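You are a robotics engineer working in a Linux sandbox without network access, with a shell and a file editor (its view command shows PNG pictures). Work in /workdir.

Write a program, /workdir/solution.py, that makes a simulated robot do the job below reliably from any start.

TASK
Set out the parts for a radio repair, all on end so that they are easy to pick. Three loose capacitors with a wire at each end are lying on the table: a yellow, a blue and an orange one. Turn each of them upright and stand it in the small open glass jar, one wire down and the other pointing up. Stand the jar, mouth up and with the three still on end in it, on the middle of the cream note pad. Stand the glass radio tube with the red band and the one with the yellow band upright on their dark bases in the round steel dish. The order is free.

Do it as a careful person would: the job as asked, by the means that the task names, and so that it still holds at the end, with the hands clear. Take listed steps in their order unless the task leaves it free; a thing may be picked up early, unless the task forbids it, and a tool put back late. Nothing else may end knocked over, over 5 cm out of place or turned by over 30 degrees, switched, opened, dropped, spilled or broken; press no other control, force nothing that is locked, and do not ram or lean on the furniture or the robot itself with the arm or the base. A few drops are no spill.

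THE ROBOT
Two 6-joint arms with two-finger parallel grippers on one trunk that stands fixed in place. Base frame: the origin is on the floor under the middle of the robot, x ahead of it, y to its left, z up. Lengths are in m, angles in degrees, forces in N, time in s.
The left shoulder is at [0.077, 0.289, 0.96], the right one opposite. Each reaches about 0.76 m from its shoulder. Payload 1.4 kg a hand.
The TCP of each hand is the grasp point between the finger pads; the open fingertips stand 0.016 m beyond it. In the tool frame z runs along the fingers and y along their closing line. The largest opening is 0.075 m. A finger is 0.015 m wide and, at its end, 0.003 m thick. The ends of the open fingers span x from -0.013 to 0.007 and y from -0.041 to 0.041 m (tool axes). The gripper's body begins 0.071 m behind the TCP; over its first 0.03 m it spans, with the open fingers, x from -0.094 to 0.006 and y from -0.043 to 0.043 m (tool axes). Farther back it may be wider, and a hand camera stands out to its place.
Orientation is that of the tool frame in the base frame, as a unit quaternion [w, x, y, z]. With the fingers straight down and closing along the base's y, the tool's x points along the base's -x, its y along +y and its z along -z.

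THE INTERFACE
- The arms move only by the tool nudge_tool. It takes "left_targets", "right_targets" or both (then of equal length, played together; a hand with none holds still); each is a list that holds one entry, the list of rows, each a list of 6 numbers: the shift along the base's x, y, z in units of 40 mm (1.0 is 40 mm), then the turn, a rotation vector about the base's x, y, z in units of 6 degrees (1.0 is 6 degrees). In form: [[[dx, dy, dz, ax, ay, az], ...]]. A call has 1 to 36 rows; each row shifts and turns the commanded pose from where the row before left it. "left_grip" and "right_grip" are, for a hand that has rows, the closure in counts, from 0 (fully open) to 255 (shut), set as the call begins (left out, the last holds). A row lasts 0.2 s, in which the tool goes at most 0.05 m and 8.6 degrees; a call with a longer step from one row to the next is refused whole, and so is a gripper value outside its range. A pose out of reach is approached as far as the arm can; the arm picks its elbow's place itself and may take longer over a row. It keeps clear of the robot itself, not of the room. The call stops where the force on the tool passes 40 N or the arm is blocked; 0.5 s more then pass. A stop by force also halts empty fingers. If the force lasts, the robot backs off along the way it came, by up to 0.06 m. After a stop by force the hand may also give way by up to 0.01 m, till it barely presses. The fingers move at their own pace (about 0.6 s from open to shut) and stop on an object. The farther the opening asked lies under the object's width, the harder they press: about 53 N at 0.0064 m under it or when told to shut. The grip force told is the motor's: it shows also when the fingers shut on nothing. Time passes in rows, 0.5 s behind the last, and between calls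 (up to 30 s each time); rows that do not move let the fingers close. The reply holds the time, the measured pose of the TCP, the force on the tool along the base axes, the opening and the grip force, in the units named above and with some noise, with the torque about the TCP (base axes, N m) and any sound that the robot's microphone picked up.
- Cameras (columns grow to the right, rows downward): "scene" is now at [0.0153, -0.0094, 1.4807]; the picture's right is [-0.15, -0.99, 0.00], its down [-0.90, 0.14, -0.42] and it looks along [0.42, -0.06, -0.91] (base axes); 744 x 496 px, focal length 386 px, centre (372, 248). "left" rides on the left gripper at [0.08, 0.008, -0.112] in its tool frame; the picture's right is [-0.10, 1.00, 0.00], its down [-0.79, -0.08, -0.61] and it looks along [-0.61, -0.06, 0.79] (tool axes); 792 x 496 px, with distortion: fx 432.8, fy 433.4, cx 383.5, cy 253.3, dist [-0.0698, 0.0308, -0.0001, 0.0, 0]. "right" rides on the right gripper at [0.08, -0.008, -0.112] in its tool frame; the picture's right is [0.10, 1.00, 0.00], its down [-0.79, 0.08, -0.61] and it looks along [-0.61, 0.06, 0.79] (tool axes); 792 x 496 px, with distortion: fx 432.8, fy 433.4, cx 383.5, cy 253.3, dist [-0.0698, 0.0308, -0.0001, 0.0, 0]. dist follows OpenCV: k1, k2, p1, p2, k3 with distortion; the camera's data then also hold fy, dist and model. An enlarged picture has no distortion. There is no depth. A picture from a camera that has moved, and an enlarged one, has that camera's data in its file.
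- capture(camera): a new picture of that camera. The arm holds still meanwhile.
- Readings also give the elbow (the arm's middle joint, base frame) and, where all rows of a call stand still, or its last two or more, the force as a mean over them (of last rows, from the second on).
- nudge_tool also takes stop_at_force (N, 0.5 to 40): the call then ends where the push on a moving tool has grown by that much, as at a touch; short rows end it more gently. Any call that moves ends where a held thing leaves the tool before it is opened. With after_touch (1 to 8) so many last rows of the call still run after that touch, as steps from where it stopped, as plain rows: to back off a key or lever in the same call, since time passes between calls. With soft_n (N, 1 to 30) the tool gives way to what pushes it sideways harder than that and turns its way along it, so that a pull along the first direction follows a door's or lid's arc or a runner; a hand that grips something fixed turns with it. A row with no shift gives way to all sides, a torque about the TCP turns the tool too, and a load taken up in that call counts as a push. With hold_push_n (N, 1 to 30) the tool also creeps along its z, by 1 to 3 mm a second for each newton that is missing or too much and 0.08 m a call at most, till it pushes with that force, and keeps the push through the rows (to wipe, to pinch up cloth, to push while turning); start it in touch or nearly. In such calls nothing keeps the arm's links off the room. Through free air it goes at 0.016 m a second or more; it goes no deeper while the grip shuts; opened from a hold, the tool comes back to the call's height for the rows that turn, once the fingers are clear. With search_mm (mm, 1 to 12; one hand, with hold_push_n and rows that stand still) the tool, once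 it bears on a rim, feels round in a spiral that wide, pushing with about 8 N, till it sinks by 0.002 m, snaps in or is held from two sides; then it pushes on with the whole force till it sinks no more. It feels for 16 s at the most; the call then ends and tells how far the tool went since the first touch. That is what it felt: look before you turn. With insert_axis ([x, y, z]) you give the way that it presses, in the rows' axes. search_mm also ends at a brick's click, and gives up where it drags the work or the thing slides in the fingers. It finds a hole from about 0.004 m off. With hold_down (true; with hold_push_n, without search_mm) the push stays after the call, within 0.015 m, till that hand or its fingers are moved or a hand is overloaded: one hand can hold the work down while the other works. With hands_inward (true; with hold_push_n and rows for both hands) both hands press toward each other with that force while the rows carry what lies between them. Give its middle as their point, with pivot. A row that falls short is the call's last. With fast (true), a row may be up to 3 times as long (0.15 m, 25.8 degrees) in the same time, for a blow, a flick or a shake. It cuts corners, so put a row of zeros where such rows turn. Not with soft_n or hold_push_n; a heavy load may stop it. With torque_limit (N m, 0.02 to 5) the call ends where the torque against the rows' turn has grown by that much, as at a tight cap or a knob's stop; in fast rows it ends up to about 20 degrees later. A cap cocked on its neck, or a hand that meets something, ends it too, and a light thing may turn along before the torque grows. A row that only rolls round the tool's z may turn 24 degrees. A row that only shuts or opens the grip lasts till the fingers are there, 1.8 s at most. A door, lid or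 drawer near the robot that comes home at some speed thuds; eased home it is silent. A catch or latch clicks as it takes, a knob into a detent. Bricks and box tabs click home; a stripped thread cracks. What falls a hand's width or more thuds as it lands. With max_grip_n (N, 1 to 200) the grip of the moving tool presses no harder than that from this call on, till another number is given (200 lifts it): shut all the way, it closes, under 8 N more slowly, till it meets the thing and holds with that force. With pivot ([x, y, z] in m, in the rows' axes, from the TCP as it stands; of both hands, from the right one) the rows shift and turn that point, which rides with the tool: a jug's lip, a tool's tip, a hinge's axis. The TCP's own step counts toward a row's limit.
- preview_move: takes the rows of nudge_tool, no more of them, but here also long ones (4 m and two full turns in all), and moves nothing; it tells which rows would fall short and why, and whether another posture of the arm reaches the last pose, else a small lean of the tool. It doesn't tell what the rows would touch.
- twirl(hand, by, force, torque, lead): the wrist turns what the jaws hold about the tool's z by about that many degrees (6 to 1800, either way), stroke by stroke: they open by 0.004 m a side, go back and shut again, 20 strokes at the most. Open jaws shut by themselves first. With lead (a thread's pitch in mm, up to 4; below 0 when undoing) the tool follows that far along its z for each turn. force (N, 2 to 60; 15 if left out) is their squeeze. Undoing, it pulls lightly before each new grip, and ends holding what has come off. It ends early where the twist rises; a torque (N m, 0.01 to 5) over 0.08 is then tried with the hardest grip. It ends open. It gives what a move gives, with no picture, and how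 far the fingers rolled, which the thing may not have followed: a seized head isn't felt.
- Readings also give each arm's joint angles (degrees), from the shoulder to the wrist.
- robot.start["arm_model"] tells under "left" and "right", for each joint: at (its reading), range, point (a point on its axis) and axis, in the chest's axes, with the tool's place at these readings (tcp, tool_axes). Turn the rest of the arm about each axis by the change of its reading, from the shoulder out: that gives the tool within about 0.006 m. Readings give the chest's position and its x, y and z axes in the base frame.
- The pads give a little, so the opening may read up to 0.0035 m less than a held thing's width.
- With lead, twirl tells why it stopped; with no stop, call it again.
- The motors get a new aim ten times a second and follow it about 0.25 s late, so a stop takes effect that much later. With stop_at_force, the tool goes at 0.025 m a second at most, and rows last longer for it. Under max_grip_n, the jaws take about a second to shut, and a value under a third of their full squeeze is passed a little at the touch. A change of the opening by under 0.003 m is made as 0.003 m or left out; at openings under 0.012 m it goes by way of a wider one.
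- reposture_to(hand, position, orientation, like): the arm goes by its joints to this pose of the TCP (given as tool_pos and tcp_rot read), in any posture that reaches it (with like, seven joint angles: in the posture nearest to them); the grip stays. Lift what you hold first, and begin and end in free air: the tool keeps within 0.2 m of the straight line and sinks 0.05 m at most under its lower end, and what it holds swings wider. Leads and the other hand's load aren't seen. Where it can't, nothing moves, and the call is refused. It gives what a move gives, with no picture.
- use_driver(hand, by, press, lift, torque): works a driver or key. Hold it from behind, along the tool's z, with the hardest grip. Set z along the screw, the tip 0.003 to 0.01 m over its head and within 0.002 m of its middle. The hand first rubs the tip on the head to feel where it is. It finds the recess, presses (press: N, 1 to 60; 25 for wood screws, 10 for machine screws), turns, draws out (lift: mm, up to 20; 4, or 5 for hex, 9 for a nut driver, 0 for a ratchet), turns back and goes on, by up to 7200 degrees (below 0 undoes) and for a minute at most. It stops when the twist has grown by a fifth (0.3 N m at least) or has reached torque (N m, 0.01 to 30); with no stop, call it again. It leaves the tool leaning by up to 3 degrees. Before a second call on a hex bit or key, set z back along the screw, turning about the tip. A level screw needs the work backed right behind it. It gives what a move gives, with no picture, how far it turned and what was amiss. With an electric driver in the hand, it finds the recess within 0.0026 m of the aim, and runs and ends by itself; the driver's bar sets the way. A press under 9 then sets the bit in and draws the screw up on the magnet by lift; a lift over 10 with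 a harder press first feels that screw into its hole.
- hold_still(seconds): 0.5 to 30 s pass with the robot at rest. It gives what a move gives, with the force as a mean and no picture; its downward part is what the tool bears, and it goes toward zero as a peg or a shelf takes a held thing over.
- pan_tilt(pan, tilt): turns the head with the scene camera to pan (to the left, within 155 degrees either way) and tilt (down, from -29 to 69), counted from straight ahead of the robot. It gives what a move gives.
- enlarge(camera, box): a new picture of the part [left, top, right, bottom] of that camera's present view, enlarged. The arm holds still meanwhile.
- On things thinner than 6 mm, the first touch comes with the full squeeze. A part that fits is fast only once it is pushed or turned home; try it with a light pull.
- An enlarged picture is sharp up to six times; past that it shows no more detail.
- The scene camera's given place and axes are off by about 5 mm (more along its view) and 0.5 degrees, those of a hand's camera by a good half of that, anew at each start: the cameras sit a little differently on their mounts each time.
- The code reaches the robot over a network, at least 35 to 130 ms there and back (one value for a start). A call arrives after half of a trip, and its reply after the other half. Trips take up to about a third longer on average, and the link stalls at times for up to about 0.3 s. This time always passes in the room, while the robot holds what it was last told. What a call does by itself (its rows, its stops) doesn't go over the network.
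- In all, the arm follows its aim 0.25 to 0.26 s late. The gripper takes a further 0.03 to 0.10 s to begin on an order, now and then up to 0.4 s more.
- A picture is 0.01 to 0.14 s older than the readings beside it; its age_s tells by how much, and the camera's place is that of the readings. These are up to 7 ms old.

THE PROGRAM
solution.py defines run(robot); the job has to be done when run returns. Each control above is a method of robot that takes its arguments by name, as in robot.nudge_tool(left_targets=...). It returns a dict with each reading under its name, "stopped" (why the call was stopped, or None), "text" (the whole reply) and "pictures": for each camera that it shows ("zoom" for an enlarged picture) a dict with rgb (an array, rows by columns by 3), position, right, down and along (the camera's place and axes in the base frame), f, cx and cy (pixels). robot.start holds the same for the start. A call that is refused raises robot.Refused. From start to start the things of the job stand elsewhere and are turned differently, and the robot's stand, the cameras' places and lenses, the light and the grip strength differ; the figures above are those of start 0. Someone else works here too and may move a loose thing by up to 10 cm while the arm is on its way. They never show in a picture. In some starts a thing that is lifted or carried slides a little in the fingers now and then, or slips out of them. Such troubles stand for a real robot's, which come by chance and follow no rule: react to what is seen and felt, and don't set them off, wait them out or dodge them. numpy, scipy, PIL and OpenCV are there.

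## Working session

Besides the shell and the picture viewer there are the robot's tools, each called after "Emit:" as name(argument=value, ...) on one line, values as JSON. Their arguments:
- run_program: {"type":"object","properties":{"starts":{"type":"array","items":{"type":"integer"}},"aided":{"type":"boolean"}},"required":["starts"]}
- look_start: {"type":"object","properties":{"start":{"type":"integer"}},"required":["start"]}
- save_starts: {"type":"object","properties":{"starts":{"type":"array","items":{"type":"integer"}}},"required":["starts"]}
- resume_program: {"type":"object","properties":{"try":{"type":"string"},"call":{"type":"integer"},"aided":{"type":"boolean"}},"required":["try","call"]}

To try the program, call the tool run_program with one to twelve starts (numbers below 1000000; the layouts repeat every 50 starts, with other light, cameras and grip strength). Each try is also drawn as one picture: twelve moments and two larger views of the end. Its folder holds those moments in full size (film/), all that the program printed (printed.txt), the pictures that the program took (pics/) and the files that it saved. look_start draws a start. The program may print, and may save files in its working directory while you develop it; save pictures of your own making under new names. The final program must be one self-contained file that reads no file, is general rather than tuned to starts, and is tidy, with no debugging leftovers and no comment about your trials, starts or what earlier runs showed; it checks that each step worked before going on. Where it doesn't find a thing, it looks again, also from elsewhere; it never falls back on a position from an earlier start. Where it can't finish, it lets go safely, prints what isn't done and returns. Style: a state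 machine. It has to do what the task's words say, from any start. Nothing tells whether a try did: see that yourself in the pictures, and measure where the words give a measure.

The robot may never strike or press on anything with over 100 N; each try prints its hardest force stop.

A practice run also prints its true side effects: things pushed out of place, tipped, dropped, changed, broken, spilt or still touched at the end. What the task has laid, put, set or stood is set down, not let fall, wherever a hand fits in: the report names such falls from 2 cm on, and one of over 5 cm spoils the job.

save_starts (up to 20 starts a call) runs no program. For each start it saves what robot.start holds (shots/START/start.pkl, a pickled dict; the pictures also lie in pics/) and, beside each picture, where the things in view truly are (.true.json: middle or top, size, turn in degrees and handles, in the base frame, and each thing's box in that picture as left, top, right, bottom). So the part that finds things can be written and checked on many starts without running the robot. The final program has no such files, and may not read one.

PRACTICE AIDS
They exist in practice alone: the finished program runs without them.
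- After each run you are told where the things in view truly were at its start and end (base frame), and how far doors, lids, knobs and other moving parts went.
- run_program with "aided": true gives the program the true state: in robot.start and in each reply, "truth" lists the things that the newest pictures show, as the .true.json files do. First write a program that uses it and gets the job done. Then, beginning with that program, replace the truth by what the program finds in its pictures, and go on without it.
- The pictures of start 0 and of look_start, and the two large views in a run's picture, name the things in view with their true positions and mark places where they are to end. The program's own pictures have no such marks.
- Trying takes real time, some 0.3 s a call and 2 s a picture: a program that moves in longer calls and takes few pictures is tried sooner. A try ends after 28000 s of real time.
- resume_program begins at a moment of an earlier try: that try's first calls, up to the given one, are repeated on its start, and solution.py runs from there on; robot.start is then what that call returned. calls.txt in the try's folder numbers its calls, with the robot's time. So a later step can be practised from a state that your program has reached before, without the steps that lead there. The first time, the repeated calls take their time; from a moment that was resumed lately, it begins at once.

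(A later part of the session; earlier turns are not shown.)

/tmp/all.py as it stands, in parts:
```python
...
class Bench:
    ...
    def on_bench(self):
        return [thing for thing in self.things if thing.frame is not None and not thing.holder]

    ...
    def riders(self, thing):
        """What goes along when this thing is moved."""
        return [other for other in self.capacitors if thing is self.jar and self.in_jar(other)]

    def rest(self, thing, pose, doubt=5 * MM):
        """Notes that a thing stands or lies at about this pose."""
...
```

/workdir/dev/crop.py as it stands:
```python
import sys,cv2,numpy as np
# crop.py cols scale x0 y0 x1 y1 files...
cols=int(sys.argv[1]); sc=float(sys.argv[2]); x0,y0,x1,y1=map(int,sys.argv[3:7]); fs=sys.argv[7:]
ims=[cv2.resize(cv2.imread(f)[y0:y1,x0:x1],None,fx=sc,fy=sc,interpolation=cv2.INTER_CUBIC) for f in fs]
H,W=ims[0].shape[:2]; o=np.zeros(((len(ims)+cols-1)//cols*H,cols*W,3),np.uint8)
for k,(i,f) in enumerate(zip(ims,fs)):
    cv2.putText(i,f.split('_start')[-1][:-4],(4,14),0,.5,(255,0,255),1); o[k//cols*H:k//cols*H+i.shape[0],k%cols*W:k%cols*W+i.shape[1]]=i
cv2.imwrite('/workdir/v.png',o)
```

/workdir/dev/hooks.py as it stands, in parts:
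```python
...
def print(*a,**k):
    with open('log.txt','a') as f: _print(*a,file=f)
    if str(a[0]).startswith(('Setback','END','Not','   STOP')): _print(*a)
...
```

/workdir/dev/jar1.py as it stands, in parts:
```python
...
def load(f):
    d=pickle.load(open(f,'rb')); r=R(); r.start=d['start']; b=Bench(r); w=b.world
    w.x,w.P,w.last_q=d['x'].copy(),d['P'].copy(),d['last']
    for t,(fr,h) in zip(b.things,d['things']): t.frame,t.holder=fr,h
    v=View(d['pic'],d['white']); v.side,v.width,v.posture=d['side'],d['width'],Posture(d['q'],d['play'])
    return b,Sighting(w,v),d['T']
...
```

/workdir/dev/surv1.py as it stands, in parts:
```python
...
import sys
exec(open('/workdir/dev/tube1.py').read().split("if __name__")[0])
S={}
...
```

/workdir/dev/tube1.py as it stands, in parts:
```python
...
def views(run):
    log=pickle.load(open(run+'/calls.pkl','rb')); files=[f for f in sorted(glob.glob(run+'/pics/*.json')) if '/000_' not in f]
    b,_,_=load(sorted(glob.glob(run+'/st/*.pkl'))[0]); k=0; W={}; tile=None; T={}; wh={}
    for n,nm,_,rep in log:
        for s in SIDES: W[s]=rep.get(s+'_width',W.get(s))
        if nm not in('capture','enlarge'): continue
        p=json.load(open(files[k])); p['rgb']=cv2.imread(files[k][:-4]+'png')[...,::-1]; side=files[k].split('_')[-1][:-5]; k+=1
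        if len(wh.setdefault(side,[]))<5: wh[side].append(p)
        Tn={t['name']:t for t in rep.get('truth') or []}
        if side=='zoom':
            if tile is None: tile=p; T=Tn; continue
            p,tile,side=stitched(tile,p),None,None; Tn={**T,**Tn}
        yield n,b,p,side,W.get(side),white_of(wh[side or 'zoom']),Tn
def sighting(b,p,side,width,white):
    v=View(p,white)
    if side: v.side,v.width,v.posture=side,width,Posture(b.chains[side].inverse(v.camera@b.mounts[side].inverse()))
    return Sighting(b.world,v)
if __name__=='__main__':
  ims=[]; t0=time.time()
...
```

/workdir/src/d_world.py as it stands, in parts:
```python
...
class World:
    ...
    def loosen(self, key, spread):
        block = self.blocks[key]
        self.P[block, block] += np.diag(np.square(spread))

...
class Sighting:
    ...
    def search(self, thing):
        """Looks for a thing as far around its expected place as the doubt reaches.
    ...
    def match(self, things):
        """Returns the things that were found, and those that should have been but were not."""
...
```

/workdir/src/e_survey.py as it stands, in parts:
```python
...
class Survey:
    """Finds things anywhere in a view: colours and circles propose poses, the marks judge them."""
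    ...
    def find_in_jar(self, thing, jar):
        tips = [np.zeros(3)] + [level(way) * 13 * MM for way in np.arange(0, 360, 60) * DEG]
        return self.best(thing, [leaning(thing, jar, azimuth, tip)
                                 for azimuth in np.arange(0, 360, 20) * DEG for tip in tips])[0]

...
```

View /workdir/runs/021_start56/pics/328_left.png

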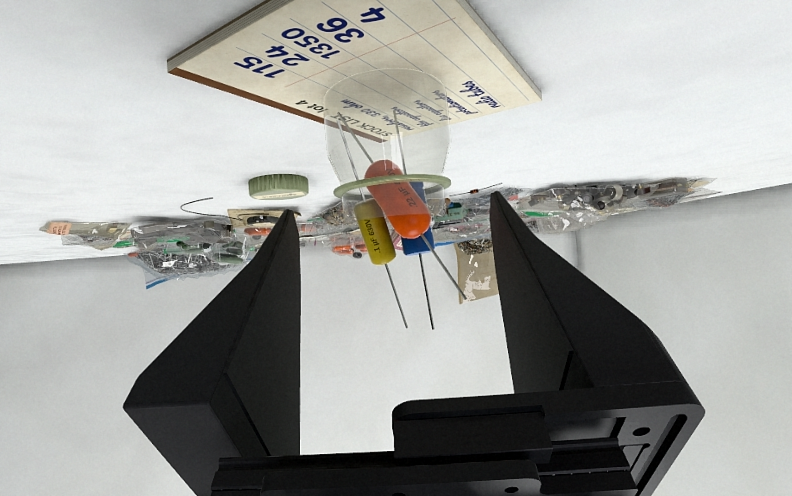

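```bash
cd /workdir && for r in runs/01[6-9]* runs/02[01]*; do python3 - $r <<'E'
import sys,re
r=sys.argv[1]; L=open(r+'/log.txt').read().split('\n'); cur=None; rise={}; 
for l in L:
    m=re.search(r'approach (c.) ',l)
    if m: cur=m.group(1)
    m=re.search(r'plan jar h(\S+) az(\S+) rise(\d+) s(\S+)',l)
    if m: rise[cur]='d%d az%s s%s'%(72-int(m.group(3)),m.group(2),m.group(4))
e=[l for l in L if l.startswith('END jar')]
if e:
    v=[' '.join(x.split()) for x in re.findall(r'\[([^\]]*)\]',e[0])][1:4]
    print(r[5:],' | '.join('%s %s'%(a,rise.get(k,'').split()[0] if rise.get(k) else '') for a,k in zip(v,('cO','cB','cY'))),rise.get('cY','').split()[-1:])
E
done
```

```text
016_start1 1 -5 45 d10 | 3 10 50 d12 | -8 3 56 d12 ['s0.7']
016_start10 8 3 51 d10 | -4 -6 46 d14 | 118 -189 28 d12 ['s1.9']
016_start11 -3 -4 45 d10 | 10 -2 50 d12 | 2 11 51 d14 ['s0.4']
016_start27 8 -3 50 d10 | -7 -6 50 d12 | 5 10 50 d10 ['s2.1']
016_start4 8 -4 50 d10 | -9 -3 50 d14 | -1 11 51 d10 ['s1.8']
016_start5 -4 -8 50 d8 | 9 5 50 d8 | -6 9 51 d12 ['s1.8']
016_start7 -2 -8 50 d10 | 10 0 47 d12 | -3 10 50 d10 ['s2.1']
016_start9 5 -7 50 d10 | -9 -2 46 d12 | 0 11 51 d12 ['s1.9']
017_start10 -5 -7 50 d8 | 9 -2 46 d14 | -7 9 51 d12 ['s1.9']
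017_start12 -8 -5 50 d10 | 8 -2 46 d12 | 0 9 46 d10 ['s1.9']
017_start13 -4 -8 50 d8 | 8 0 46 d14 | -10 5 48 d12 ['s1.9']
017_start14 4 4 45 d8 | 3 -10 51 d12 | -11 1 48 d10 ['s2.1']
017_start15 -5 -7 49 d10 | 9 -3 47 d12 | -1 10 51 d10 ['s2.0']
017_start16 -4 -8 50 d12 | 10 -2 47 d14 | -6 8 50 d10 ['s1.3']
017_start17 4 -7 46 d8 | 7 8 51 d12 | -4 10 50 d12 ['s1.6']
017_start9 6 -6 50 d6 | -8 -3 46 d12 | 9 7 51 d14 ['s1.7']
018_start18 -4 6 48 d8 | 9 -3 47 d14 | -5 -10 51 d8 ['s0.9']
018_start19 -5 6 49 d8 | 10 -1 50 d14 | -6 -9 51 d12 ['s1.5']
018_start20 8 -1 50 d10 | -7 6 51 d12 | -8 -8 51 d8 ['s1.6']
018_start21 7 -2 46 d12 | -8 -5 49 d12 | -4 9 51 d12 ['s1.9']
018_start22 8 0 51 d8 | -6 -5 46 d12 | -2 9 51 d14 ['s0.6']
018_start23 6 -1 45 d8 | -6 8 48 d12 | -8 -7 51 d8 ['s0.2']
018_start24 5 -3 45 d12 | -8 -3 46 d12 | -1 11 56 d12 ['s0.6']
018_start25 6 6 50 d8 | -7 8 50 d14 | -5 -9 51 d10 ['s2.1']
019_start0 5 7 51 d6 | 1 -10 50 d12 | -6 -1 51 d14 ['s1.2']
019_start2 -8 -1 50 d8 | 5 9 51 d14 | 5 -9 51 d14 ['s0.7']
019_start26 -8 1 50 d8 | 9 5 50 d8 | 2 -11 51 d14 ['s1.6']
019_start28 3 -8 50 d6 | 4 8 47 d12 | -11 -1 50 d10 ['s1.2']
019_start29 4 -7 50 d6 | -8 0 46 d12 | 1 10 48 d10 ['s2.1']
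019_start3 6 -5 46 d6 | 1 9 51 d8 | -11 0 51 d10 ['s2.0']
020_start54 -311 -202 9  | -281 -68 8  | -215 50 7  []
020_start56 -3 -5 45 d6 | 7 5 46 d12 | 13 -10 51 d10 ['s-0.0']
020_start58 -122 -181 9  | -96 68 8  | 78 19 7  []
020_start63 2 -8 50 d8 | 5 9 51 d12 | -10 1 46 d14 ['s1.6']
020_start78 -6 5 46 d8 | 8 -5 50 d8 | -4 -10 50 d8 ['s0.7']
020_start79 -35 -295 9  | -55 -148 8  | 107 -114 7  []
021_start54 7 -4 50 d8 | -7 -5 46 d14 | 5 9 47 d14 ['s1.6']
021_start56 -5 0 44 d6 | 5 8 51 d12 | 8 -7 55 d12 ['s-0.0']
021_start61 -2 8 50 d10 | 9 -4 51 d12 | -6 -9 50 d8 ['s1.9']
021_start63 -2 8 50 d10 | 8 -3 46 d14 | -5 -7 45 d14 ['s1.2']
021_start72 -2 -6 46 d8 | 9 4 50 d12 | -4 10 51 d10 ['s1.7']
021_start75 -1 9 48 d8 | 9 -2 51 d12 | -3 -8 45 d10 ['s1.9']
```

```bash
cd /workdir && cat > dev/slid.py <<'E'
import sys,re,pickle,numpy as np
N={'cO':'dipped film capacitor','cB':'electrolytic capacitor','cY':'polyester capacitor'}
for r in sys.argv[1:]:
    L=open(r+'/log.txt').read().split('\n'); log=pickle.load(open(r+'/calls.pkl','rb')); T={}; hist={}
    for n,nm,k,rep in log:
        T={**T,**{t['name']:t for t in rep.get('truth') or []}}; hist[n]=T
    cur=None; o=[]; done=[]
    for l in L:
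        m=re.search(r'approach (\S+) ',l)
        if m: cur=m.group(1)
        m=re.search(r'plan (\S+) h(\S+) az(\S+) rise(\d+)',l)
        if m: base=m.group(1); az=float(m.group(3)); d=72-int(m.group(4)); h=float(m.group(2))
        m=re.match(r'(\d+) t=\d+ release',l)
        if m and cur in N and base=='jar':
            n=int(m.group(1)); done.append(cur); T=hist[min(n+4,max(hist))]; j=np.array(T['small glass jar']['centre'])*1e3
            c=np.array(T[N[cur]]['centre'])*1e3-j; a=np.radians(az)
            o.append('%s d%d rel%4d (%2.0f %2.0f) '%(cur,d,(az-h+180)%360-180,c[0]*np.cos(a)+c[1]*np.sin(a),-c[0]*np.sin(a)+c[1]*np.cos(a))+','.join('%.0f'%(T[N[k]]['centre'][2]*1e3-j[2]+26) for k in done))
    print(r[5:].ljust(12),' | '.join(o))
E
python3 dev/slid.py runs/01[6-9]* runs/021* runs/020_start{56,63,78}
```

```text
016_start1   cO d10 rel -28 ( 7 -2) 49 | cB d12 rel 101 ( 7  6) 45,51 | cY d12 rel-148 ( 8  3) 45,50,56
016_start10  cO d10 rel -44 ( 9  0) 51 | cB d14 rel-180 ( 7 -0) 51,46
016_start11  cO d10 rel -44 (-5 -5) 49 | cB d12 rel 101 (10 -1) 45,51 | cY d14 rel-171 (10 -4) 45,50,51
016_start27  cO d10 rel  16 ( 9  1) 51 | cB d12 rel-125 (10  2) 51,51 | cY d10 rel 157 (11 -3) 50,50,50
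016_start4   cO d10 rel  44 ( 7 -5) 50 | cB d14 rel-124 ( 9  1) 50,50 | cY d10 rel 144 (11  3) 50,50,51
016_start5   cO d8 rel -28 ( 8 -1) 51 | cB d8 rel 102 (10  2) 50,50 | cY d12 rel-180 (11  1) 50,50,51
016_start7   cO d10 rel -11 ( 8 -1) 50 | cB d12 rel 105 ( 8 -6) 50,47 | cY d10 rel-167 (10 -2) 50,47,50
016_start9   cO d10 rel  44 ( 6 -5) 50 | cB d12 rel-124 (11  1) 50,51 | cY d12 rel 143 (11  2) 50,46,51
017_start10  cO d8 rel   6 ( 9 -0) 50 | cB d14 rel 118 ( 7 -5) 50,46 | cY d12 rel 176 (10  5) 50,46,51
017_start12  cO d10 rel -12 ( 8  0) 50 | cB d12 rel 121 ( 6 -7) 50,46 | cY d10 rel 162 ( 9 -2) 50,46,46
017_start13  cO d8 rel -28 ( 8  1) 50 | cB d14 rel 108 ( 9 -3) 50,47 | cY d12 rel-151 (11  3) 50,46,48
017_start14  cO d8 rel  12 ( 9 -2) 50 | cB d12 rel-122 (10 -4) 49,51 | cY d10 rel 112 (11 -1) 45,51,48
017_start15  cO d10 rel -29 ( 8  0) 50 | cB d12 rel 107 ( 5 -7) 49,46 | cY d10 rel 175 (10 -1) 49,47,51
017_start16  cO d12 rel   5 ( 9  1) 50 | cB d14 rel 135 ( 6 -1) 50,50 | cY d10 rel-150 (10 -2) 50,47,50
017_start17  cO d8 rel  17 ( 8 -2) 50 | cB d12 rel 127 (11 -1) 46,51 | cY d12 rel-131 ( 7 -8) 46,51,50
017_start9   cO d6 rel   0 ( 9  1) 50 | cB d12 rel-111 ( 9  4) 50,50 | cY d14 rel 126 (11 -4) 50,46,51
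018_start18  cO d8 rel  60 (-1  8) 50 | cB d14 rel-124 (10  3) 48,51 | cY d8 rel-166 (11  1) 48,47,51
018_start19  cO d8 rel -43 ( 5  8) 50 | cB d14 rel-104 ( 8  6) 49,50 | cY d12 rel 167 (11 -1) 49,50,51
018_start20  cO d10 rel  60 ( 9 -0) 50 | cB d12 rel-166 ( 9  3) 50,51 | cY d8 rel 134 (11  1) 50,51,51
018_start21  cO d12 rel  44 ( 9 -3) 51 | cB d12 rel-119 (10  1) 46,49 | cY d12 rel 147 (10  2) 46,49,51
018_start22  cO d8 rel  44 ( 8 -4) 51 | cB d12 rel-124 ( 7  2) 51,45 | cY d14 rel 143 ( 9  4) 51,46,51
018_start23  cO d8 rel -44 ( 9  1) 51 | cB d12 rel 104 ( 9 -2) 45,47 | cY d8 rel 161 (11  0) 45,48,51
018_start24  cO d12 rel  75 (-2 -4) 44 | cB d12 rel 125 (10 -1) 45,51 | cY d12 rel 157 (11  3) 45,46,56
018_start25  cO d8 rel   0 ( 9  1) 50 | cB d14 rel 105 ( 9 -5) 50,50 | cY d10 rel-180 (10  0) 50,50,51
019_start0   cO d6 rel  -1 ( 9  1) 51 | cB d12 rel-138 ( 9 -4) 51,50 | cY d14 rel 138 ( 6  1) 51,50,51
019_start2   cO d8 rel  59 (-4 -6) 49 | cB d14 rel 101 ( 8  5) 50,51 | cY d14 rel-119 (10 -4) 50,51,51
019_start26  cO d8 rel -28 ( 8 -2) 51 | cB d8 rel 101 (10  2) 50,50 | cY d14 rel-156 (11  0) 50,50,51
019_start28  cO d6 rel  58 ( 8 -2) 50 | cB d12 rel 175 ( 5  1) 50,50 | cY d10 rel 143 (11 -3) 50,47,50
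019_start29  cO d6 rel -12 ( 8 -1) 50 | cB d12 rel 100 (-8  4) 50,46 | cY d10 rel 138 ( 9  4) 50,46,48
019_start3   cO d6 rel  17 ( 8 -1) 50 | cB d8 rel 138 ( 8  4) 46,51 | cY d10 rel 110 (11  0) 46,51,51
021_start54  cO d8 rel  33 ( 8 -2) 50 | cB d14 rel 152 ( 5  3) 48,53 | cY d14 rel 134 (10 -6) 49,45,47
021_start56  cO d6 rel -22 ( 9  0) 50 | cB d12 rel 110 ( 9 -4) 49,49 | cY d12 rel -75 (10  6) 44,50,56
021_start61  cO d10 rel  55 ( 8  2) 50 | cB d12 rel-134 ( 9 -1) 50,50 | cY d8 rel-100 (12  0) 50,50,50
021_start63  cO d10 rel -54 ( 9 -1) 50 | cB d8 rel  80 (68 -12) 50,6 | cB d14 rel -60 ( 7  1) 50,45,45 | cY d14 rel 134 ( 9  3) 50,46,46,50
021_start72  cO d8 rel -22 ( 8 -1) 50 | cB d12 rel  90 ( 9  0) 50,50 | cY d10 rel-175 (11  1) 50,50,50
021_start75  cO d8 rel -49 ( 9  1) 50 | cB d12 rel-166 (10 -1) 50,50 | cY d10 rel-134 (10  3) 50,50,49
020_start56  cO d6 rel -28 (11  2) 48 | cB d12 rel 100 (10 -2) 45,45 | cY d10 rel-120 (16  1) 45,46,51
020_start63  cO d8 rel 171 ( 7  0) 50 | cB d12 rel 124 (10  0) 50,51 | cY d14 rel-144 (10  2) 50,51,46
020_start78  cO d8 rel   0 ( 9 -1) 51 | cB d8 rel-125 (10 -1) 46,50 | cY d8 rel-180 (11  2) 46,50,50
```

```bash
cd /workdir && python3 - <<'E'
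import cv2,numpy as np
ims=[]
for n in ('318','320','323','328'):
    i=cv2.imread('runs/021_start56/pics/%s_left.png'%n)
    x,y={'318':(383,150),'320':(383,190),'323':(383,260),'328':(390,190)}[n]
    c=i[max(0,y-150):max(0,y-150)+300,x-110:x+110][::-1,::-1]; ims.append(cv2.resize(c,None,fx=1.7,fy=1.7,interpolation=cv2.INTER_CUBIC))
cv2.imwrite('v.png',np.hstack(ims))
E
grep -n -B32 -A12 "release" runs/021_start63/log.txt | awk '/approach cB/{f=1} f' | head -48 | cut -c1-150
```

```text
104-167 t=329 approach cB right direct h0 t35 l0
105-   170 look r found cB,cO,cY,jar,pad cB(-14.8 3.2 0.1) jar(-14.3 1.6 -0.8)
106-   172 look r found cB,pad cB(-14.8 3.2 0.1) jar(-14.3 1.6 -0.8)
107-172 t=340 take
108-   174 look r found cB,pad cB(-14.8 3.2 0.1) jar(-14.3 1.6 -0.8)
109-     touch 177 [-2.1 -1.7  1.4]
110-   180 look r found cY,pad,cB cB(-13.5 4.9 -0.9 tilt 89/1) jar(-14.3 1.6 -0.8)
111-180 t=352 carry w 11.1
112-     plan jar h100 az180 rise64 s1.7
113-   183 look r found cO,cY,jar,tR,cB cB(-15.8 3.0 -1.6 tilt 7/89) jar(-14.4 1.6 -0.8)
114-   184 look r found cO,cY,tR cB(-15.8 3.0 -1.6 tilt 7/89) jar(-14.4 1.6 -0.8)
115-   184 look r found cO,cY,tR cB(-15.8 3.0 -1.7 tilt 7/89) jar(-14.4 1.6 -0.8)
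116-184 t=363 insert
117-     plan jar h100 az180 rise64 s1.6
118-   186 look r found cY,tR,cB cB(-12.9 4.1 -1.7 tilt 8/89) jar(-14.4 1.6 -0.9)
119-     feel 190 [-2.8 -0.   1.7]
120-     feel 192 [1.9 0.3 3.1]
121-     feel 193 [-0.1  0.2  0.2]
122-   194 look r found cY,tR,cB cB(-12.4 3.4 -2.0 tilt 6/89) jar(-14.4 1.6 -0.9)
123-     feel 195 [1.6 1.  2.2]
124-   196 look r found cY,tR,cB cB(-11.8 4.1 -2.0 tilt 7/89) jar(-14.4 1.6 -0.8)
125-     feel 197 [-1.3  0.2 -1.4]
126-     feel 199 [1.2 2.2 4.7]
127:200 t=387 release
128-   204 look r found cO,cY,jar,tR MISSED cB cB(39.2 -15.9 43.3 tilt 7/180) jar(-14.7 1.2 -0.8)
129-   204 look r found cO,cY,jar,tR MISSED cB cB(39.2 -15.9 43.3 tilt 7/180) jar(-14.6 1.2 -0.8)
130-   207 survey changed ['cB'] lost [] cB(-14.2 1.0 0.0)
131-207 t=399 approach cB right direct h180 t40 l0
132-   210 look r found cB,cO,cY,jar,tR,pad cB(-14.5 1.1 0.1) jar(-14.5 1.4 -0.8)
133-   212 look r found cB,cO,cY,jar,tR,pad cB(-14.5 1.4 0.1) jar(-14.6 1.4 -0.9)
134-212 t=412 take
135-   214 look r found cB,cO,jar,tR,pad cB(-14.5 1.6 0.2) jar(-14.5 1.5 -0.9)
136-     touch 216 [-1.5  0.9  1.5]
137-   219 look r found cO,jar,tR,cB cB(-14.2 3.5 0.1 tilt 90/180) jar(-14.5 1.6 -0.9)
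138-219 t=423 carry w 11.1
139-     plan jar h-40 az-100 rise58 s0.9
140-   221 look r found cO,jar,tY,dish,cB cB(-13.9 -0.0 -0.2 tilt 6/93) jar(-14.5 1.5 -0.9)
141-   222 look r found cO,jar,tY,dish cB(-14.0 -0.0 -0.2 tilt 6/93) jar(-14.5 1.5 -0.9)
142-   222 look r found cO,jar,tY,dish cB(-14.0 -0.0 -0.3 tilt 6/93) jar(-14.5 1.5 -0.9)
143-222 t=431 insert
144-     plan jar h-40 az-100 rise58 s1.0
145-   224 look r found cY,tY,cB cB(-14.2 0.4 -0.4 tilt 6/93) jar(-14.5 1.5 -0.9)
146-     feel 226 [-1.1 -1.6  1. ]
147-     feel 227 [-1.3 -0.4 -2.8]
148-     feel 228 [ 0.8 -0.3 -1.2]
149-   229 look r found tY,cB cB(-14.0 1.4 -0.7 tilt 6/93) jar(-14.5 1.5 -0.9)
150-     feel 230 [ 0.6 -0.3  0.5]
151-   231 look r found tY,cB cB(-13.9 1.2 -0.7 tilt 6/93) jar(-14.5 1.5 -0.9)
```

View /workdir/v.png

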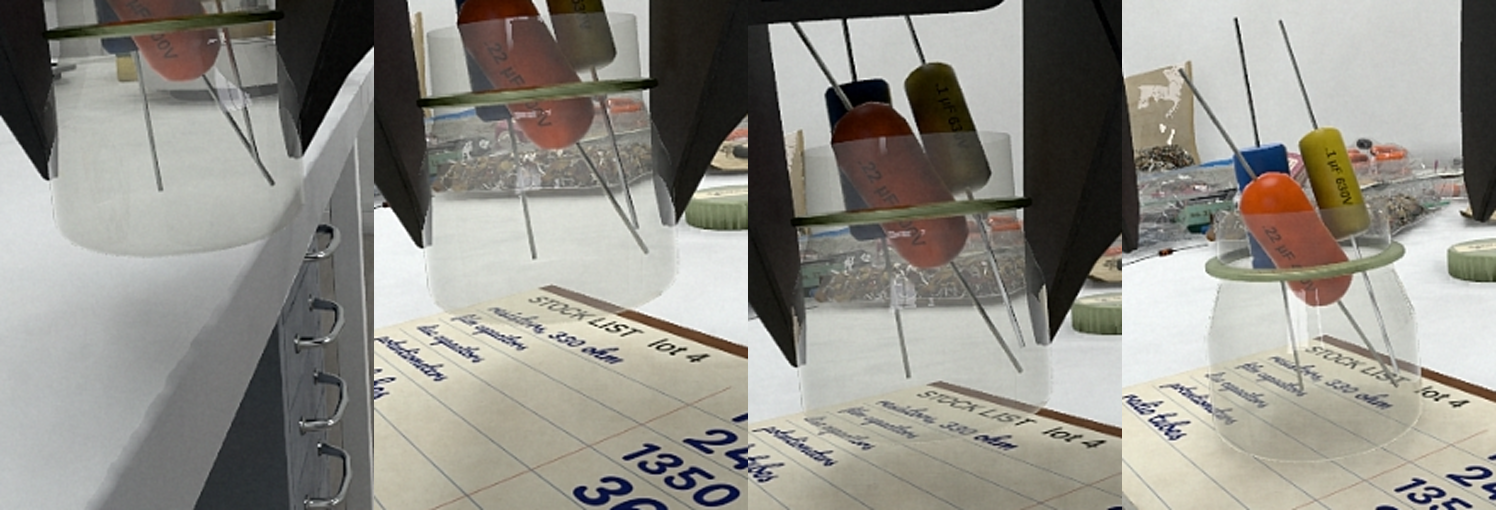

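```bash
cd /workdir && python3 dev/crop.py 3 1.2 170 60 600 400 runs/021_start63/ov/{184,186,194,196,204}_right.jpg; python3 - <<'E'
import pickle,numpy as np
log=pickle.load(open('runs/021_start63/calls.pkl','rb'))
for n,nm,k,rep in log:
    if 184<=n<=205:
        T={t['name']:t for t in rep.get('truth') or []}; j=T.get('small glass jar')
        print(n,nm[:5],'t%.1f'%rep['t'],np.round(np.array(rep['right_tool_pos'])*1e3),'w%.1f'%(rep['right_width']*1e3),[ (a[:5],np.round(np.array(T[a]['centre'])*1e3).tolist(),T[a]['tilt']) for a in('electrolytic capacitor','dipped film capacitor','small glass jar') if a in T] if nm=='capture' else '')
E
```

```text
Traceback (most recent call last):
  File "<stdin>", line 6, in <module>
KeyError: 't'
```

View /workdir/v.png

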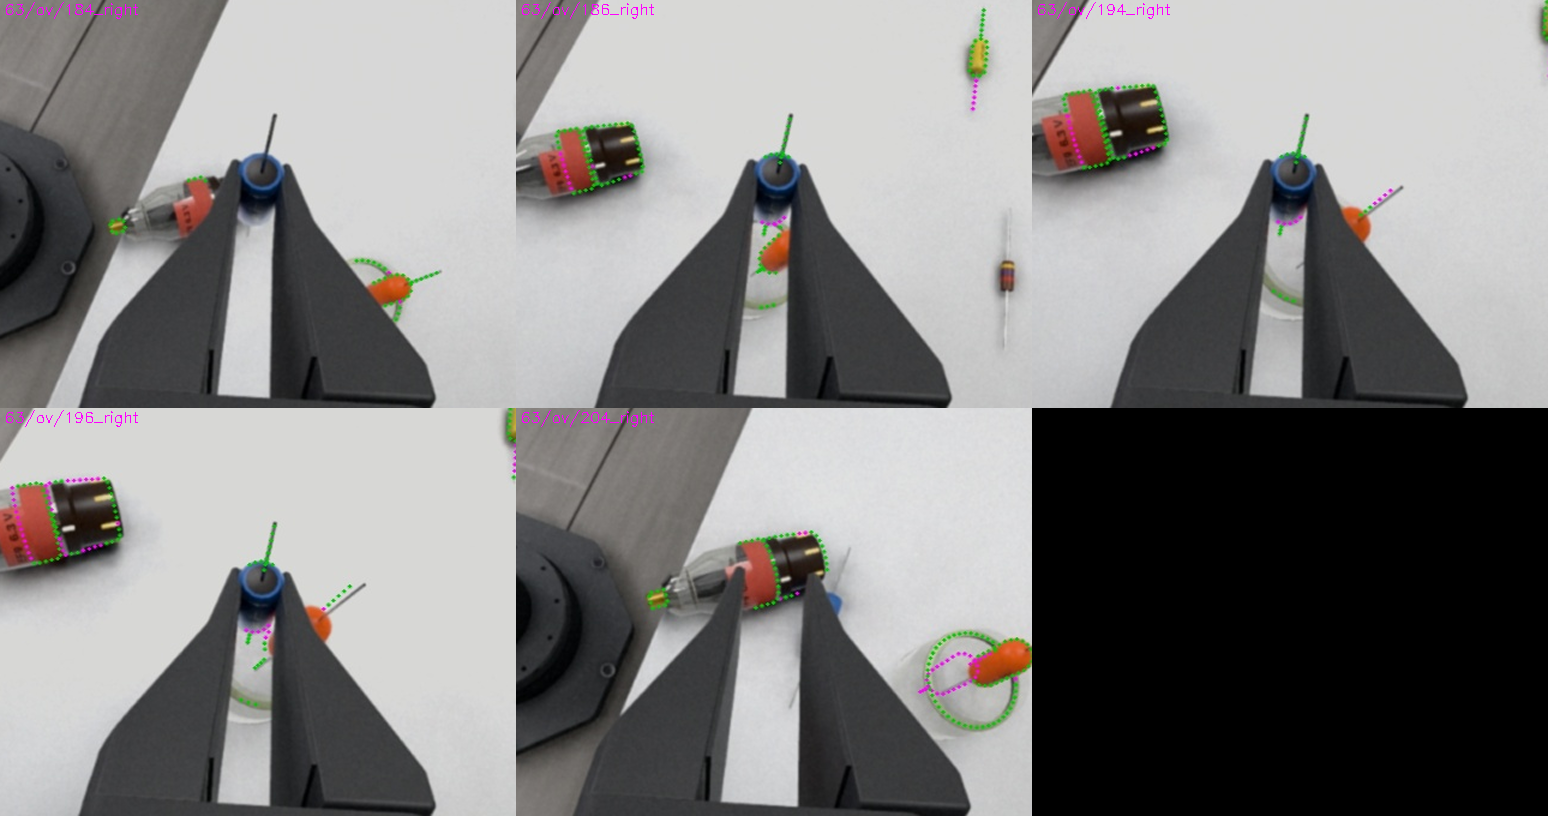

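```bash
cd /workdir && python3 - <<'E'
import pickle,numpy as np
log=pickle.load(open('runs/021_start63/calls.pkl','rb'))
for n,nm,k,rep in log:
    if 184<=n<=205:
        T={t['name']:t for t in rep.get('truth') or []}
        if nm=='capture': print(n,[ (a[:5],np.round(np.array(T[a]['centre'])*1e3).tolist(),T[a]['tilt']) for a in('electrolytic capacitor','dipped film capacitor','small glass jar') if a in T])
        elif 'right_tool_pos' in rep: print(n,np.round(np.array(rep['right_tool_pos'])*1e3,1),'w%.1f'%(rep['right_width']*1e3),'cmd',np.round(np.sum(k['right_targets'][0],axis=0)[:3]*40,1),'F',rep['right_contact_force'],rep.get('sound',''))
E
for r in runs/01[6-9]* runs/02[01]*; do grep -B1 "release" $r/log.txt | grep feel | sed 's/.*\[//; s/\]//' | awk '{printf "%s ",$3}'; done | tr ' ' '\n' | sort -n | tr '\n' ' '
```

```text
184 [('elect', [447.0, -73.0, 924.0], 89), ('dippe', [539.0, -52.0, 810.0], 85), ('small', [531.0, -57.0, 786.0], 0)]
185 [523.3 -64.9 900.8] w11.1 cmd [ 68.2  18.8 -47.3] F [2.0, 0.6, 1.9] 
186 [('elect', [517.0, -61.0, 893.0], 89), ('dippe', [539.0, -52.0, 810.0], 85), ('small', [531.0, -57.0, 786.0], 0)]
187 [515.3 -61.6 883. ] w11.1 cmd [ -4.3   2.4 -14.2] F [-2.9, 0.0, 1.5] 
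188 [520.5 -62.4 884.6] w11.1 cmd [ 4.6 -1.9  4.2] F [0.6, -1.1, 0.2] 
189 [520.3 -62.3 884.8] w11.1 cmd [-0.6 -0.3  5.3] F [0.3, 0.6, -1.1] 
190 [518.  -62.9 877. ] w11.1 cmd [ 0.6 -0.5 -9.2] F [-5.5, 0.5, 0.1] 
191 [524.8 -61.8 871.8] w11.1 cmd [  4.5   0.2 -12.8] F [-2.6, 0.1, 1.4] 
192 [524.  -62.5 867.2] w11.1 cmd [-1.5 -0.7 -3.5] F [-2.6, 0.4, 0.6] 
193 [523.1 -62.6 853.6] w11.1 cmd [ -0.1  -0.2 -13.5] F [-4.9, 0.3, 0.8] 
194 [('elect', [513.0, -57.0, 845.0], 89), ('dippe', [539.0, -52.0, 810.0], 85), ('small', [531.0, -57.0, 786.0], 0)]
195 [529.  -61.9 846.9] w11.1 cmd [ 4.7 -0.2 -9.3] F [3.4, 0.0, 1.2] 
196 [('elect', [518.0, -57.0, 838.0], 89), ('dippe', [539.0, -52.0, 810.0], 85), ('small', [531.0, -57.0, 786.0], 0)]
197 [527.4 -62.3 835.4] w11.1 cmd [ -2.9  -1.4 -20.4] F [-1.2, 0.1, 3.0] 
198 [529.7 -60.7 834.9] w11.1 cmd [ 1.2  0.9 -5.2] F [0.0, 0.4, 4.0] 
199 [530.5 -60.  834.7] w11.1 cmd [0.9 0.5 2. ] F [-1.0, 0.0, 2.3] 
200 [528.3 -59.9 834.5] w11.1 cmd [-2.6 -0.7 -3.6] F [1.0, -1.0, 4.8] 
201 [527.3 -62.9 824.2] w18.1 cmd [0. 0. 0.] F [-3.0, -0.4, 2.3] 
202 [516.5 -64.5 865.4] w18.1 cmd [-7.9  0.3 59.1] F [2.7, -0.8, -1.0] 
203 [441.7 -84.8 872.9] w18.1 cmd [-69.3 -21.9  10.3] F [-2.6, 0.5, -1.5] 
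204 [('elect', [466.0, -43.0, 766.0], 180), ('dippe', [539.0, -48.0, 810.0], 82), ('small', [534.0, -55.0, 786.0], 0)]
205 [ 261.3 -486.4 1002.1] w18.1 cmd [-189.1 -402.5  122.9] F [1.3, -0.3, -1.2] 
-7.2 -6.9 -6.3 -4.2 -4. -3.9 -3.9 -3.7 -3.6 -3.5 -3.4 -3.4 -3.4 -3.3 -3.3 -3.2 -3.2 -3.1 -3.1 -3. -2.9 -2.9 -2.8 -2.8 -2.8 -2.7 -2.7 -2.7 -2.7 -2.6 -2.5 -2.5 -2.5 -2.5 -2.4 -2.4 -2.3 -2.2 -2.1 -2.1 -2.1 -2. -1.9 -1.9 -1.9 -1.8 -1.8 -1.8 -1.7 -1.7 -1.7 -1.7 -1.7 -1.7 -1.6 -1.6 -1.6 -1.5 -1.4 -1.4 -1.4 -1.4 -1.4 -1.3 -1.3 -1.3 -1.3 -1.3 -1.2 -1.2 -1.2 -1.2 -1.1 -1.1 -1.1 -1.1 -1.1 -1. -0.8 -0.8 -0.8 -0.8 -0.7 -0.6 -0.6 -0.6 -0.6 -0.5 -0.5 -0.5 -0.5 -0.5 -0.4 -0.4 -0.3 -0.3 -0.2 -0.1 -0.1 -0.1 0.1 0.1 0.2 0.2 0.3 0.7 0.7 1. 1.2 2.4 3.3 3.3 3.3 3.5 3.8 4.4 4.7 
```

```bash
cd /workdir && cat > dev/last.py <<'E'
import sys,re,pickle,numpy as np
rows=[]
for r in sys.argv[1:]:
    L=open(r+'/log.txt').read().split('\n'); log={x[0]:x for x in pickle.load(open(r+'/calls.pkl','rb'))}; feels=[]
    for l in L:
        m=re.search(r'approach (\S+) (\w+)',l)
        if m: cur,side=m.groups()
        m=re.search(r'plan (\S+) h(\S+) az(\S+) rise(\d+)',l)
        if m: base=m.group(1); d=72-int(m.group(4)); feels=[]
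        m=re.search(r'feel (\d+) \[(.*)\]',l)
        if m: feels.append((int(m.group(1)),float(m.group(2).split()[2])))
        m=re.match(r'(\d+) t=\d+ release',l)
        if m and base=='jar':
            n=int(m.group(1)); z=lambda k: log[k][3][side+'_tool_pos'][2]*1e3
            rows.append((z(n)-z(n+1),r[5:],cur,d,[f[1] for f in feels[-3:]],feels[-1][1]+1.5+z(n)-z(feels[-1][0])))
rows.sort(reverse=True)
for x in rows[:16]: print('sank %.1f'%x[0],*x[1:5],'final %.1f'%x[5])
print('rest: final',np.percentile([x[5] for x in rows[16:]],[0,5,50,95,100]).round(1),'last feel',np.percentile([x[4][-1] for x in rows[16:]],[0,5,50,95,100]).round(1))
print([(x[1],x[2],round(x[5],1),round(x[0],1)) for x in rows[16:] if x[5]>2.5])
E
python3 dev/last.py runs/01[6-9]* runs/02[01]*
```

```text
sank 10.3 021_start63 cB 8 [2.2, -1.4, 4.7] final 6.0
sank 2.9 019_start29 cY 10 [-1.4, -0.7, 3.8] final 5.3
sank 2.7 016_start4 cB 14 [-1.5, -2.5, 2.4] final 3.9
sank 2.1 016_start9 cY 12 [-0.7, 5.5, 1.2] final 2.7
sank 2.0 021_start54 jar 14 [3.1, 1.2, -7.2] final -31.9
sank 2.0 021_start56 jar 12 [-1.1, -1.0, -0.4] final -55.9
sank 1.6 016_start4 cO 10 [-3.2, 0.0, -1.6] final -0.1
sank 1.4 020_start56 cY 10 [-2.5, -0.6, 1.0] final 0.3
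sank 1.4 016_start10 cB 14 [-2.0, -0.9, -1.4] final 0.1
sank 1.1 021_start72 cY 10 [-0.5, -1.8, -2.5] final -2.1
sank 1.1 019_start0 cY 14 [-0.2, -0.6, -1.0] final 0.0
sank 1.1 016_start27 cO 10 [-1.5, -1.6, -2.2] final -0.7
sank 0.9 018_start25 cO 8 [-1.4, -1.3, -0.6] final 1.2
sank 0.8 021_start56 cO 6 [-3.0, -2.4, -2.7] final -2.4
sank 0.8 017_start14 cY 10 [-2.7, 1.1, -1.1] final 0.4
sank 0.8 016_start7 cY 10 [-0.7, 0.5, -0.5] final 1.0
rest: final [-221.4   -4.8   -1.2    3.4    5.9] last feel [-7.2 -3.9 -1.6  0.7  4.4]
[('019_start29', 'cB', 4.4, 0.5), ('018_start21', 'cY', 2.9, 0.1), ('017_start12', 'cB', 3.9, 0.1), ('021_start54', 'cY', 4.4, 0.0), ('017_start16', 'cB', 3.7, 0.0), ('021_start72', 'cB', 3.8, -0.6), ('016_start1', 'cY', 5.9, -0.8)]
```

```bash
cd /workdir && sed -n 1,14p dev/jar1.py | cut -c1-260; ls runs/021_start56/st
```

```text
exec(open('/workdir/dev/lib.py').read())
class R: pass
def load(f):
    d=pickle.load(open(f,'rb')); r=R(); r.start=d['start']; b=Bench(r); w=b.world
    w.x,w.P,w.last_q=d['x'].copy(),d['P'].copy(),d['last']
    for t,(fr,h) in zip(b.things,d['things']): t.frame,t.holder=fr,h
    v=View(d['pic'],d['white']); v.side,v.width,v.posture=d['side'],d['width'],Posture(d['q'],d['play'])
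    return b,Sighting(w,v),d['T']
def errs(b,T):
    j=np.array(T[TN['jar']]['centre'])-[0,0,.026]; o=[]
    for t in b.riders(b.jar):
        c=np.array(T[TN[t.name]]['centre'])-j; p=b.pose(t); e=(p.p-b.pose(b.jar).p-c)*1e3
        o.append((t.colour[0],np.hypot(*e[:2]),np.degrees(np.arccos(abs(p.axis[2]))),np.degrees(np.arccos(min(1,(c[2]-.0042)/.0465)))))
    return o
143.pkl
161.pkl
179.pkl
195.pkl
216.pkl
247.pkl
263.pkl
```

```bash
cd /workdir && export OMP_NUM_THREADS=1 OPENBLAS_NUM_THREADS=1 && cat > dev/high1.py <<'E'
exec(open('/workdir/dev/tube1.py').read().split("if __name__")[0])
E=[]
for run in sys.argv[1:]:
    fs=sorted(glob.glob(run+'/st/*.pkl'))
    if not fs: continue
    n0=int(fs[-1][-7:-4]); b,sg,T=load(fs[-1])
    for t in b.riders(b.jar): b.world.loosen(t,np.r_[0,0,3e-3,0,0,0])
    _,missed=sg.match(b.on_bench())
    for t in b.riders(b.jar):
        pose=Survey(sg).find_in_jar(t,b.pose(b.jar)) if t in missed else None
        if pose is not None: b.rest(t,pose); b.world.loosen(t,np.r_[0,0,3e-3,0,0,0])
    if missed: sg.match(b.on_bench())
    tz=np.array([(T[TN[t.name]]['centre'][2]-T[TN['jar']]['centre'][2]+.026)*1e3 for t in b.capacitors])
    ez=lambda: np.array([(b.pose(t).p[2]-b.pose(b.jar).p[2])*1e3 for t in b.capacitors])
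    o='%s true %s top %s'%(run[5:],tz.round(0),ez()-tz); k=0
    for n,_,p,side,width,white,T2 in views(run):
        if n<=n0: continue
        s=sighting(b,p,side,width,white); f,m=s.match(b.on_bench()); k+=1
        o+=' %s %s%s'%(side or 'head',ez()-tz,''.join(t.colour[0] for t in m if t in b.capacitors))
        if k==1: E.append(ez()-tz)
        if k==3 or '021' not in run: break
    print(o.replace('  ',' '))
E=np.array(E); print(E.mean(0),E.std(0))
E
timeout 570 python3 dev/high1.py runs/016_start1 runs/018* runs/019* runs/021*
```

```text
018_start18 true [47. 48. 51.] top [ 6.2 -1.3 0.7] head [ 0.8 -3.5 -1. ]
018_start19 true [50. 49. 51.] top [-1.4 0.1 -0.4] head [-2.  0.9 1.2]
018_start20 true [51. 50. 51.] top [1. 1.3 0.3] head [1.1 0.9 0.1]
018_start21 true [49. 46. 51.] top [2. 1.1 1. ] head [1.6 0.9 0.8]
018_start22 true [46. 51. 51.] top [ 5.3 -0.5 0.2] head [0.2 0.2 0.6]
018_start23 true [48. 45. 51.] top [1.5 6.6 0.9] head [1.5 4. 2.2]
018_start24 true [46. 45. 56.] top [ 6.  2.1 -2.5] head [4.4 1. 1.2]
018_start25 true [50. 50. 51.] top [0.8 1.4 0.3] head [1.3 1.8 0.2]
019_start0 true [50. 51. 51.] top [0.2 1.2 2. ] head [0.7 1.2 0.7]
019_start2 true [51. 50. 51.] top [-0.7 1.1 -1.8] head [-1.9 0.8 -0.6]
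019_start26 true [50. 50. 51.] top [ 1.7 1.8 -0.2] head [-0.1 2.9 -0.3]
019_start28 true [47. 50. 50.] top [4.8 0.6 1.4] head [1.6 1.4 1.3]
019_start29 true [46. 50. 48.] top [2.7 1.5 2.5] head [2.8 1.3 1. ]
019_start3 true [51. 46. 51.] top [ 1.2 0.9 -0.1] head [-0.8 0.2 -0.6]
021_start54 true [45. 49. 47.] top [7.5 0.1 3.2] head [5.8 0.4 2.2] left [2.2 0.3 2.6] left [1.5 0.3 2.3]
021_start56 true [50. 44. 56.] top [ 1.7 2.2 -4.3] head [ 0.9 1.6 -0.8] left [1.2 1.2 0.7] left [0.9 1.1 1.1]
021_start61 true [50. 50. 50.] top [2.7 1.1 0.7] head [5.3 0.9 1.8] left [5.5 1.7 1.6] left [5.6 1.2 1. ]
021_start63 true [46. 50. 50.] top [2.9 2.7 1.1] head [1.2 0.9 2.5] left [1.4 1.7 1.2] left [1.6 2. 1.2]
021_start72 true [50. 50. 50.] top [0.9 2.1 1.1] head [0.5 2.3 1.8] left [0.6 2.4 1.6] left [0.4 2. 1.2]
021_start75 true [50. 50. 49.] top [0.3 1.4 1.9] head [-1.6 0.2 2.8] left [-1.1 2.6 2.3] left [-1.  2.5 2.3]
[1.2 1.  0.9] [2.1 1.4 1.1]
```

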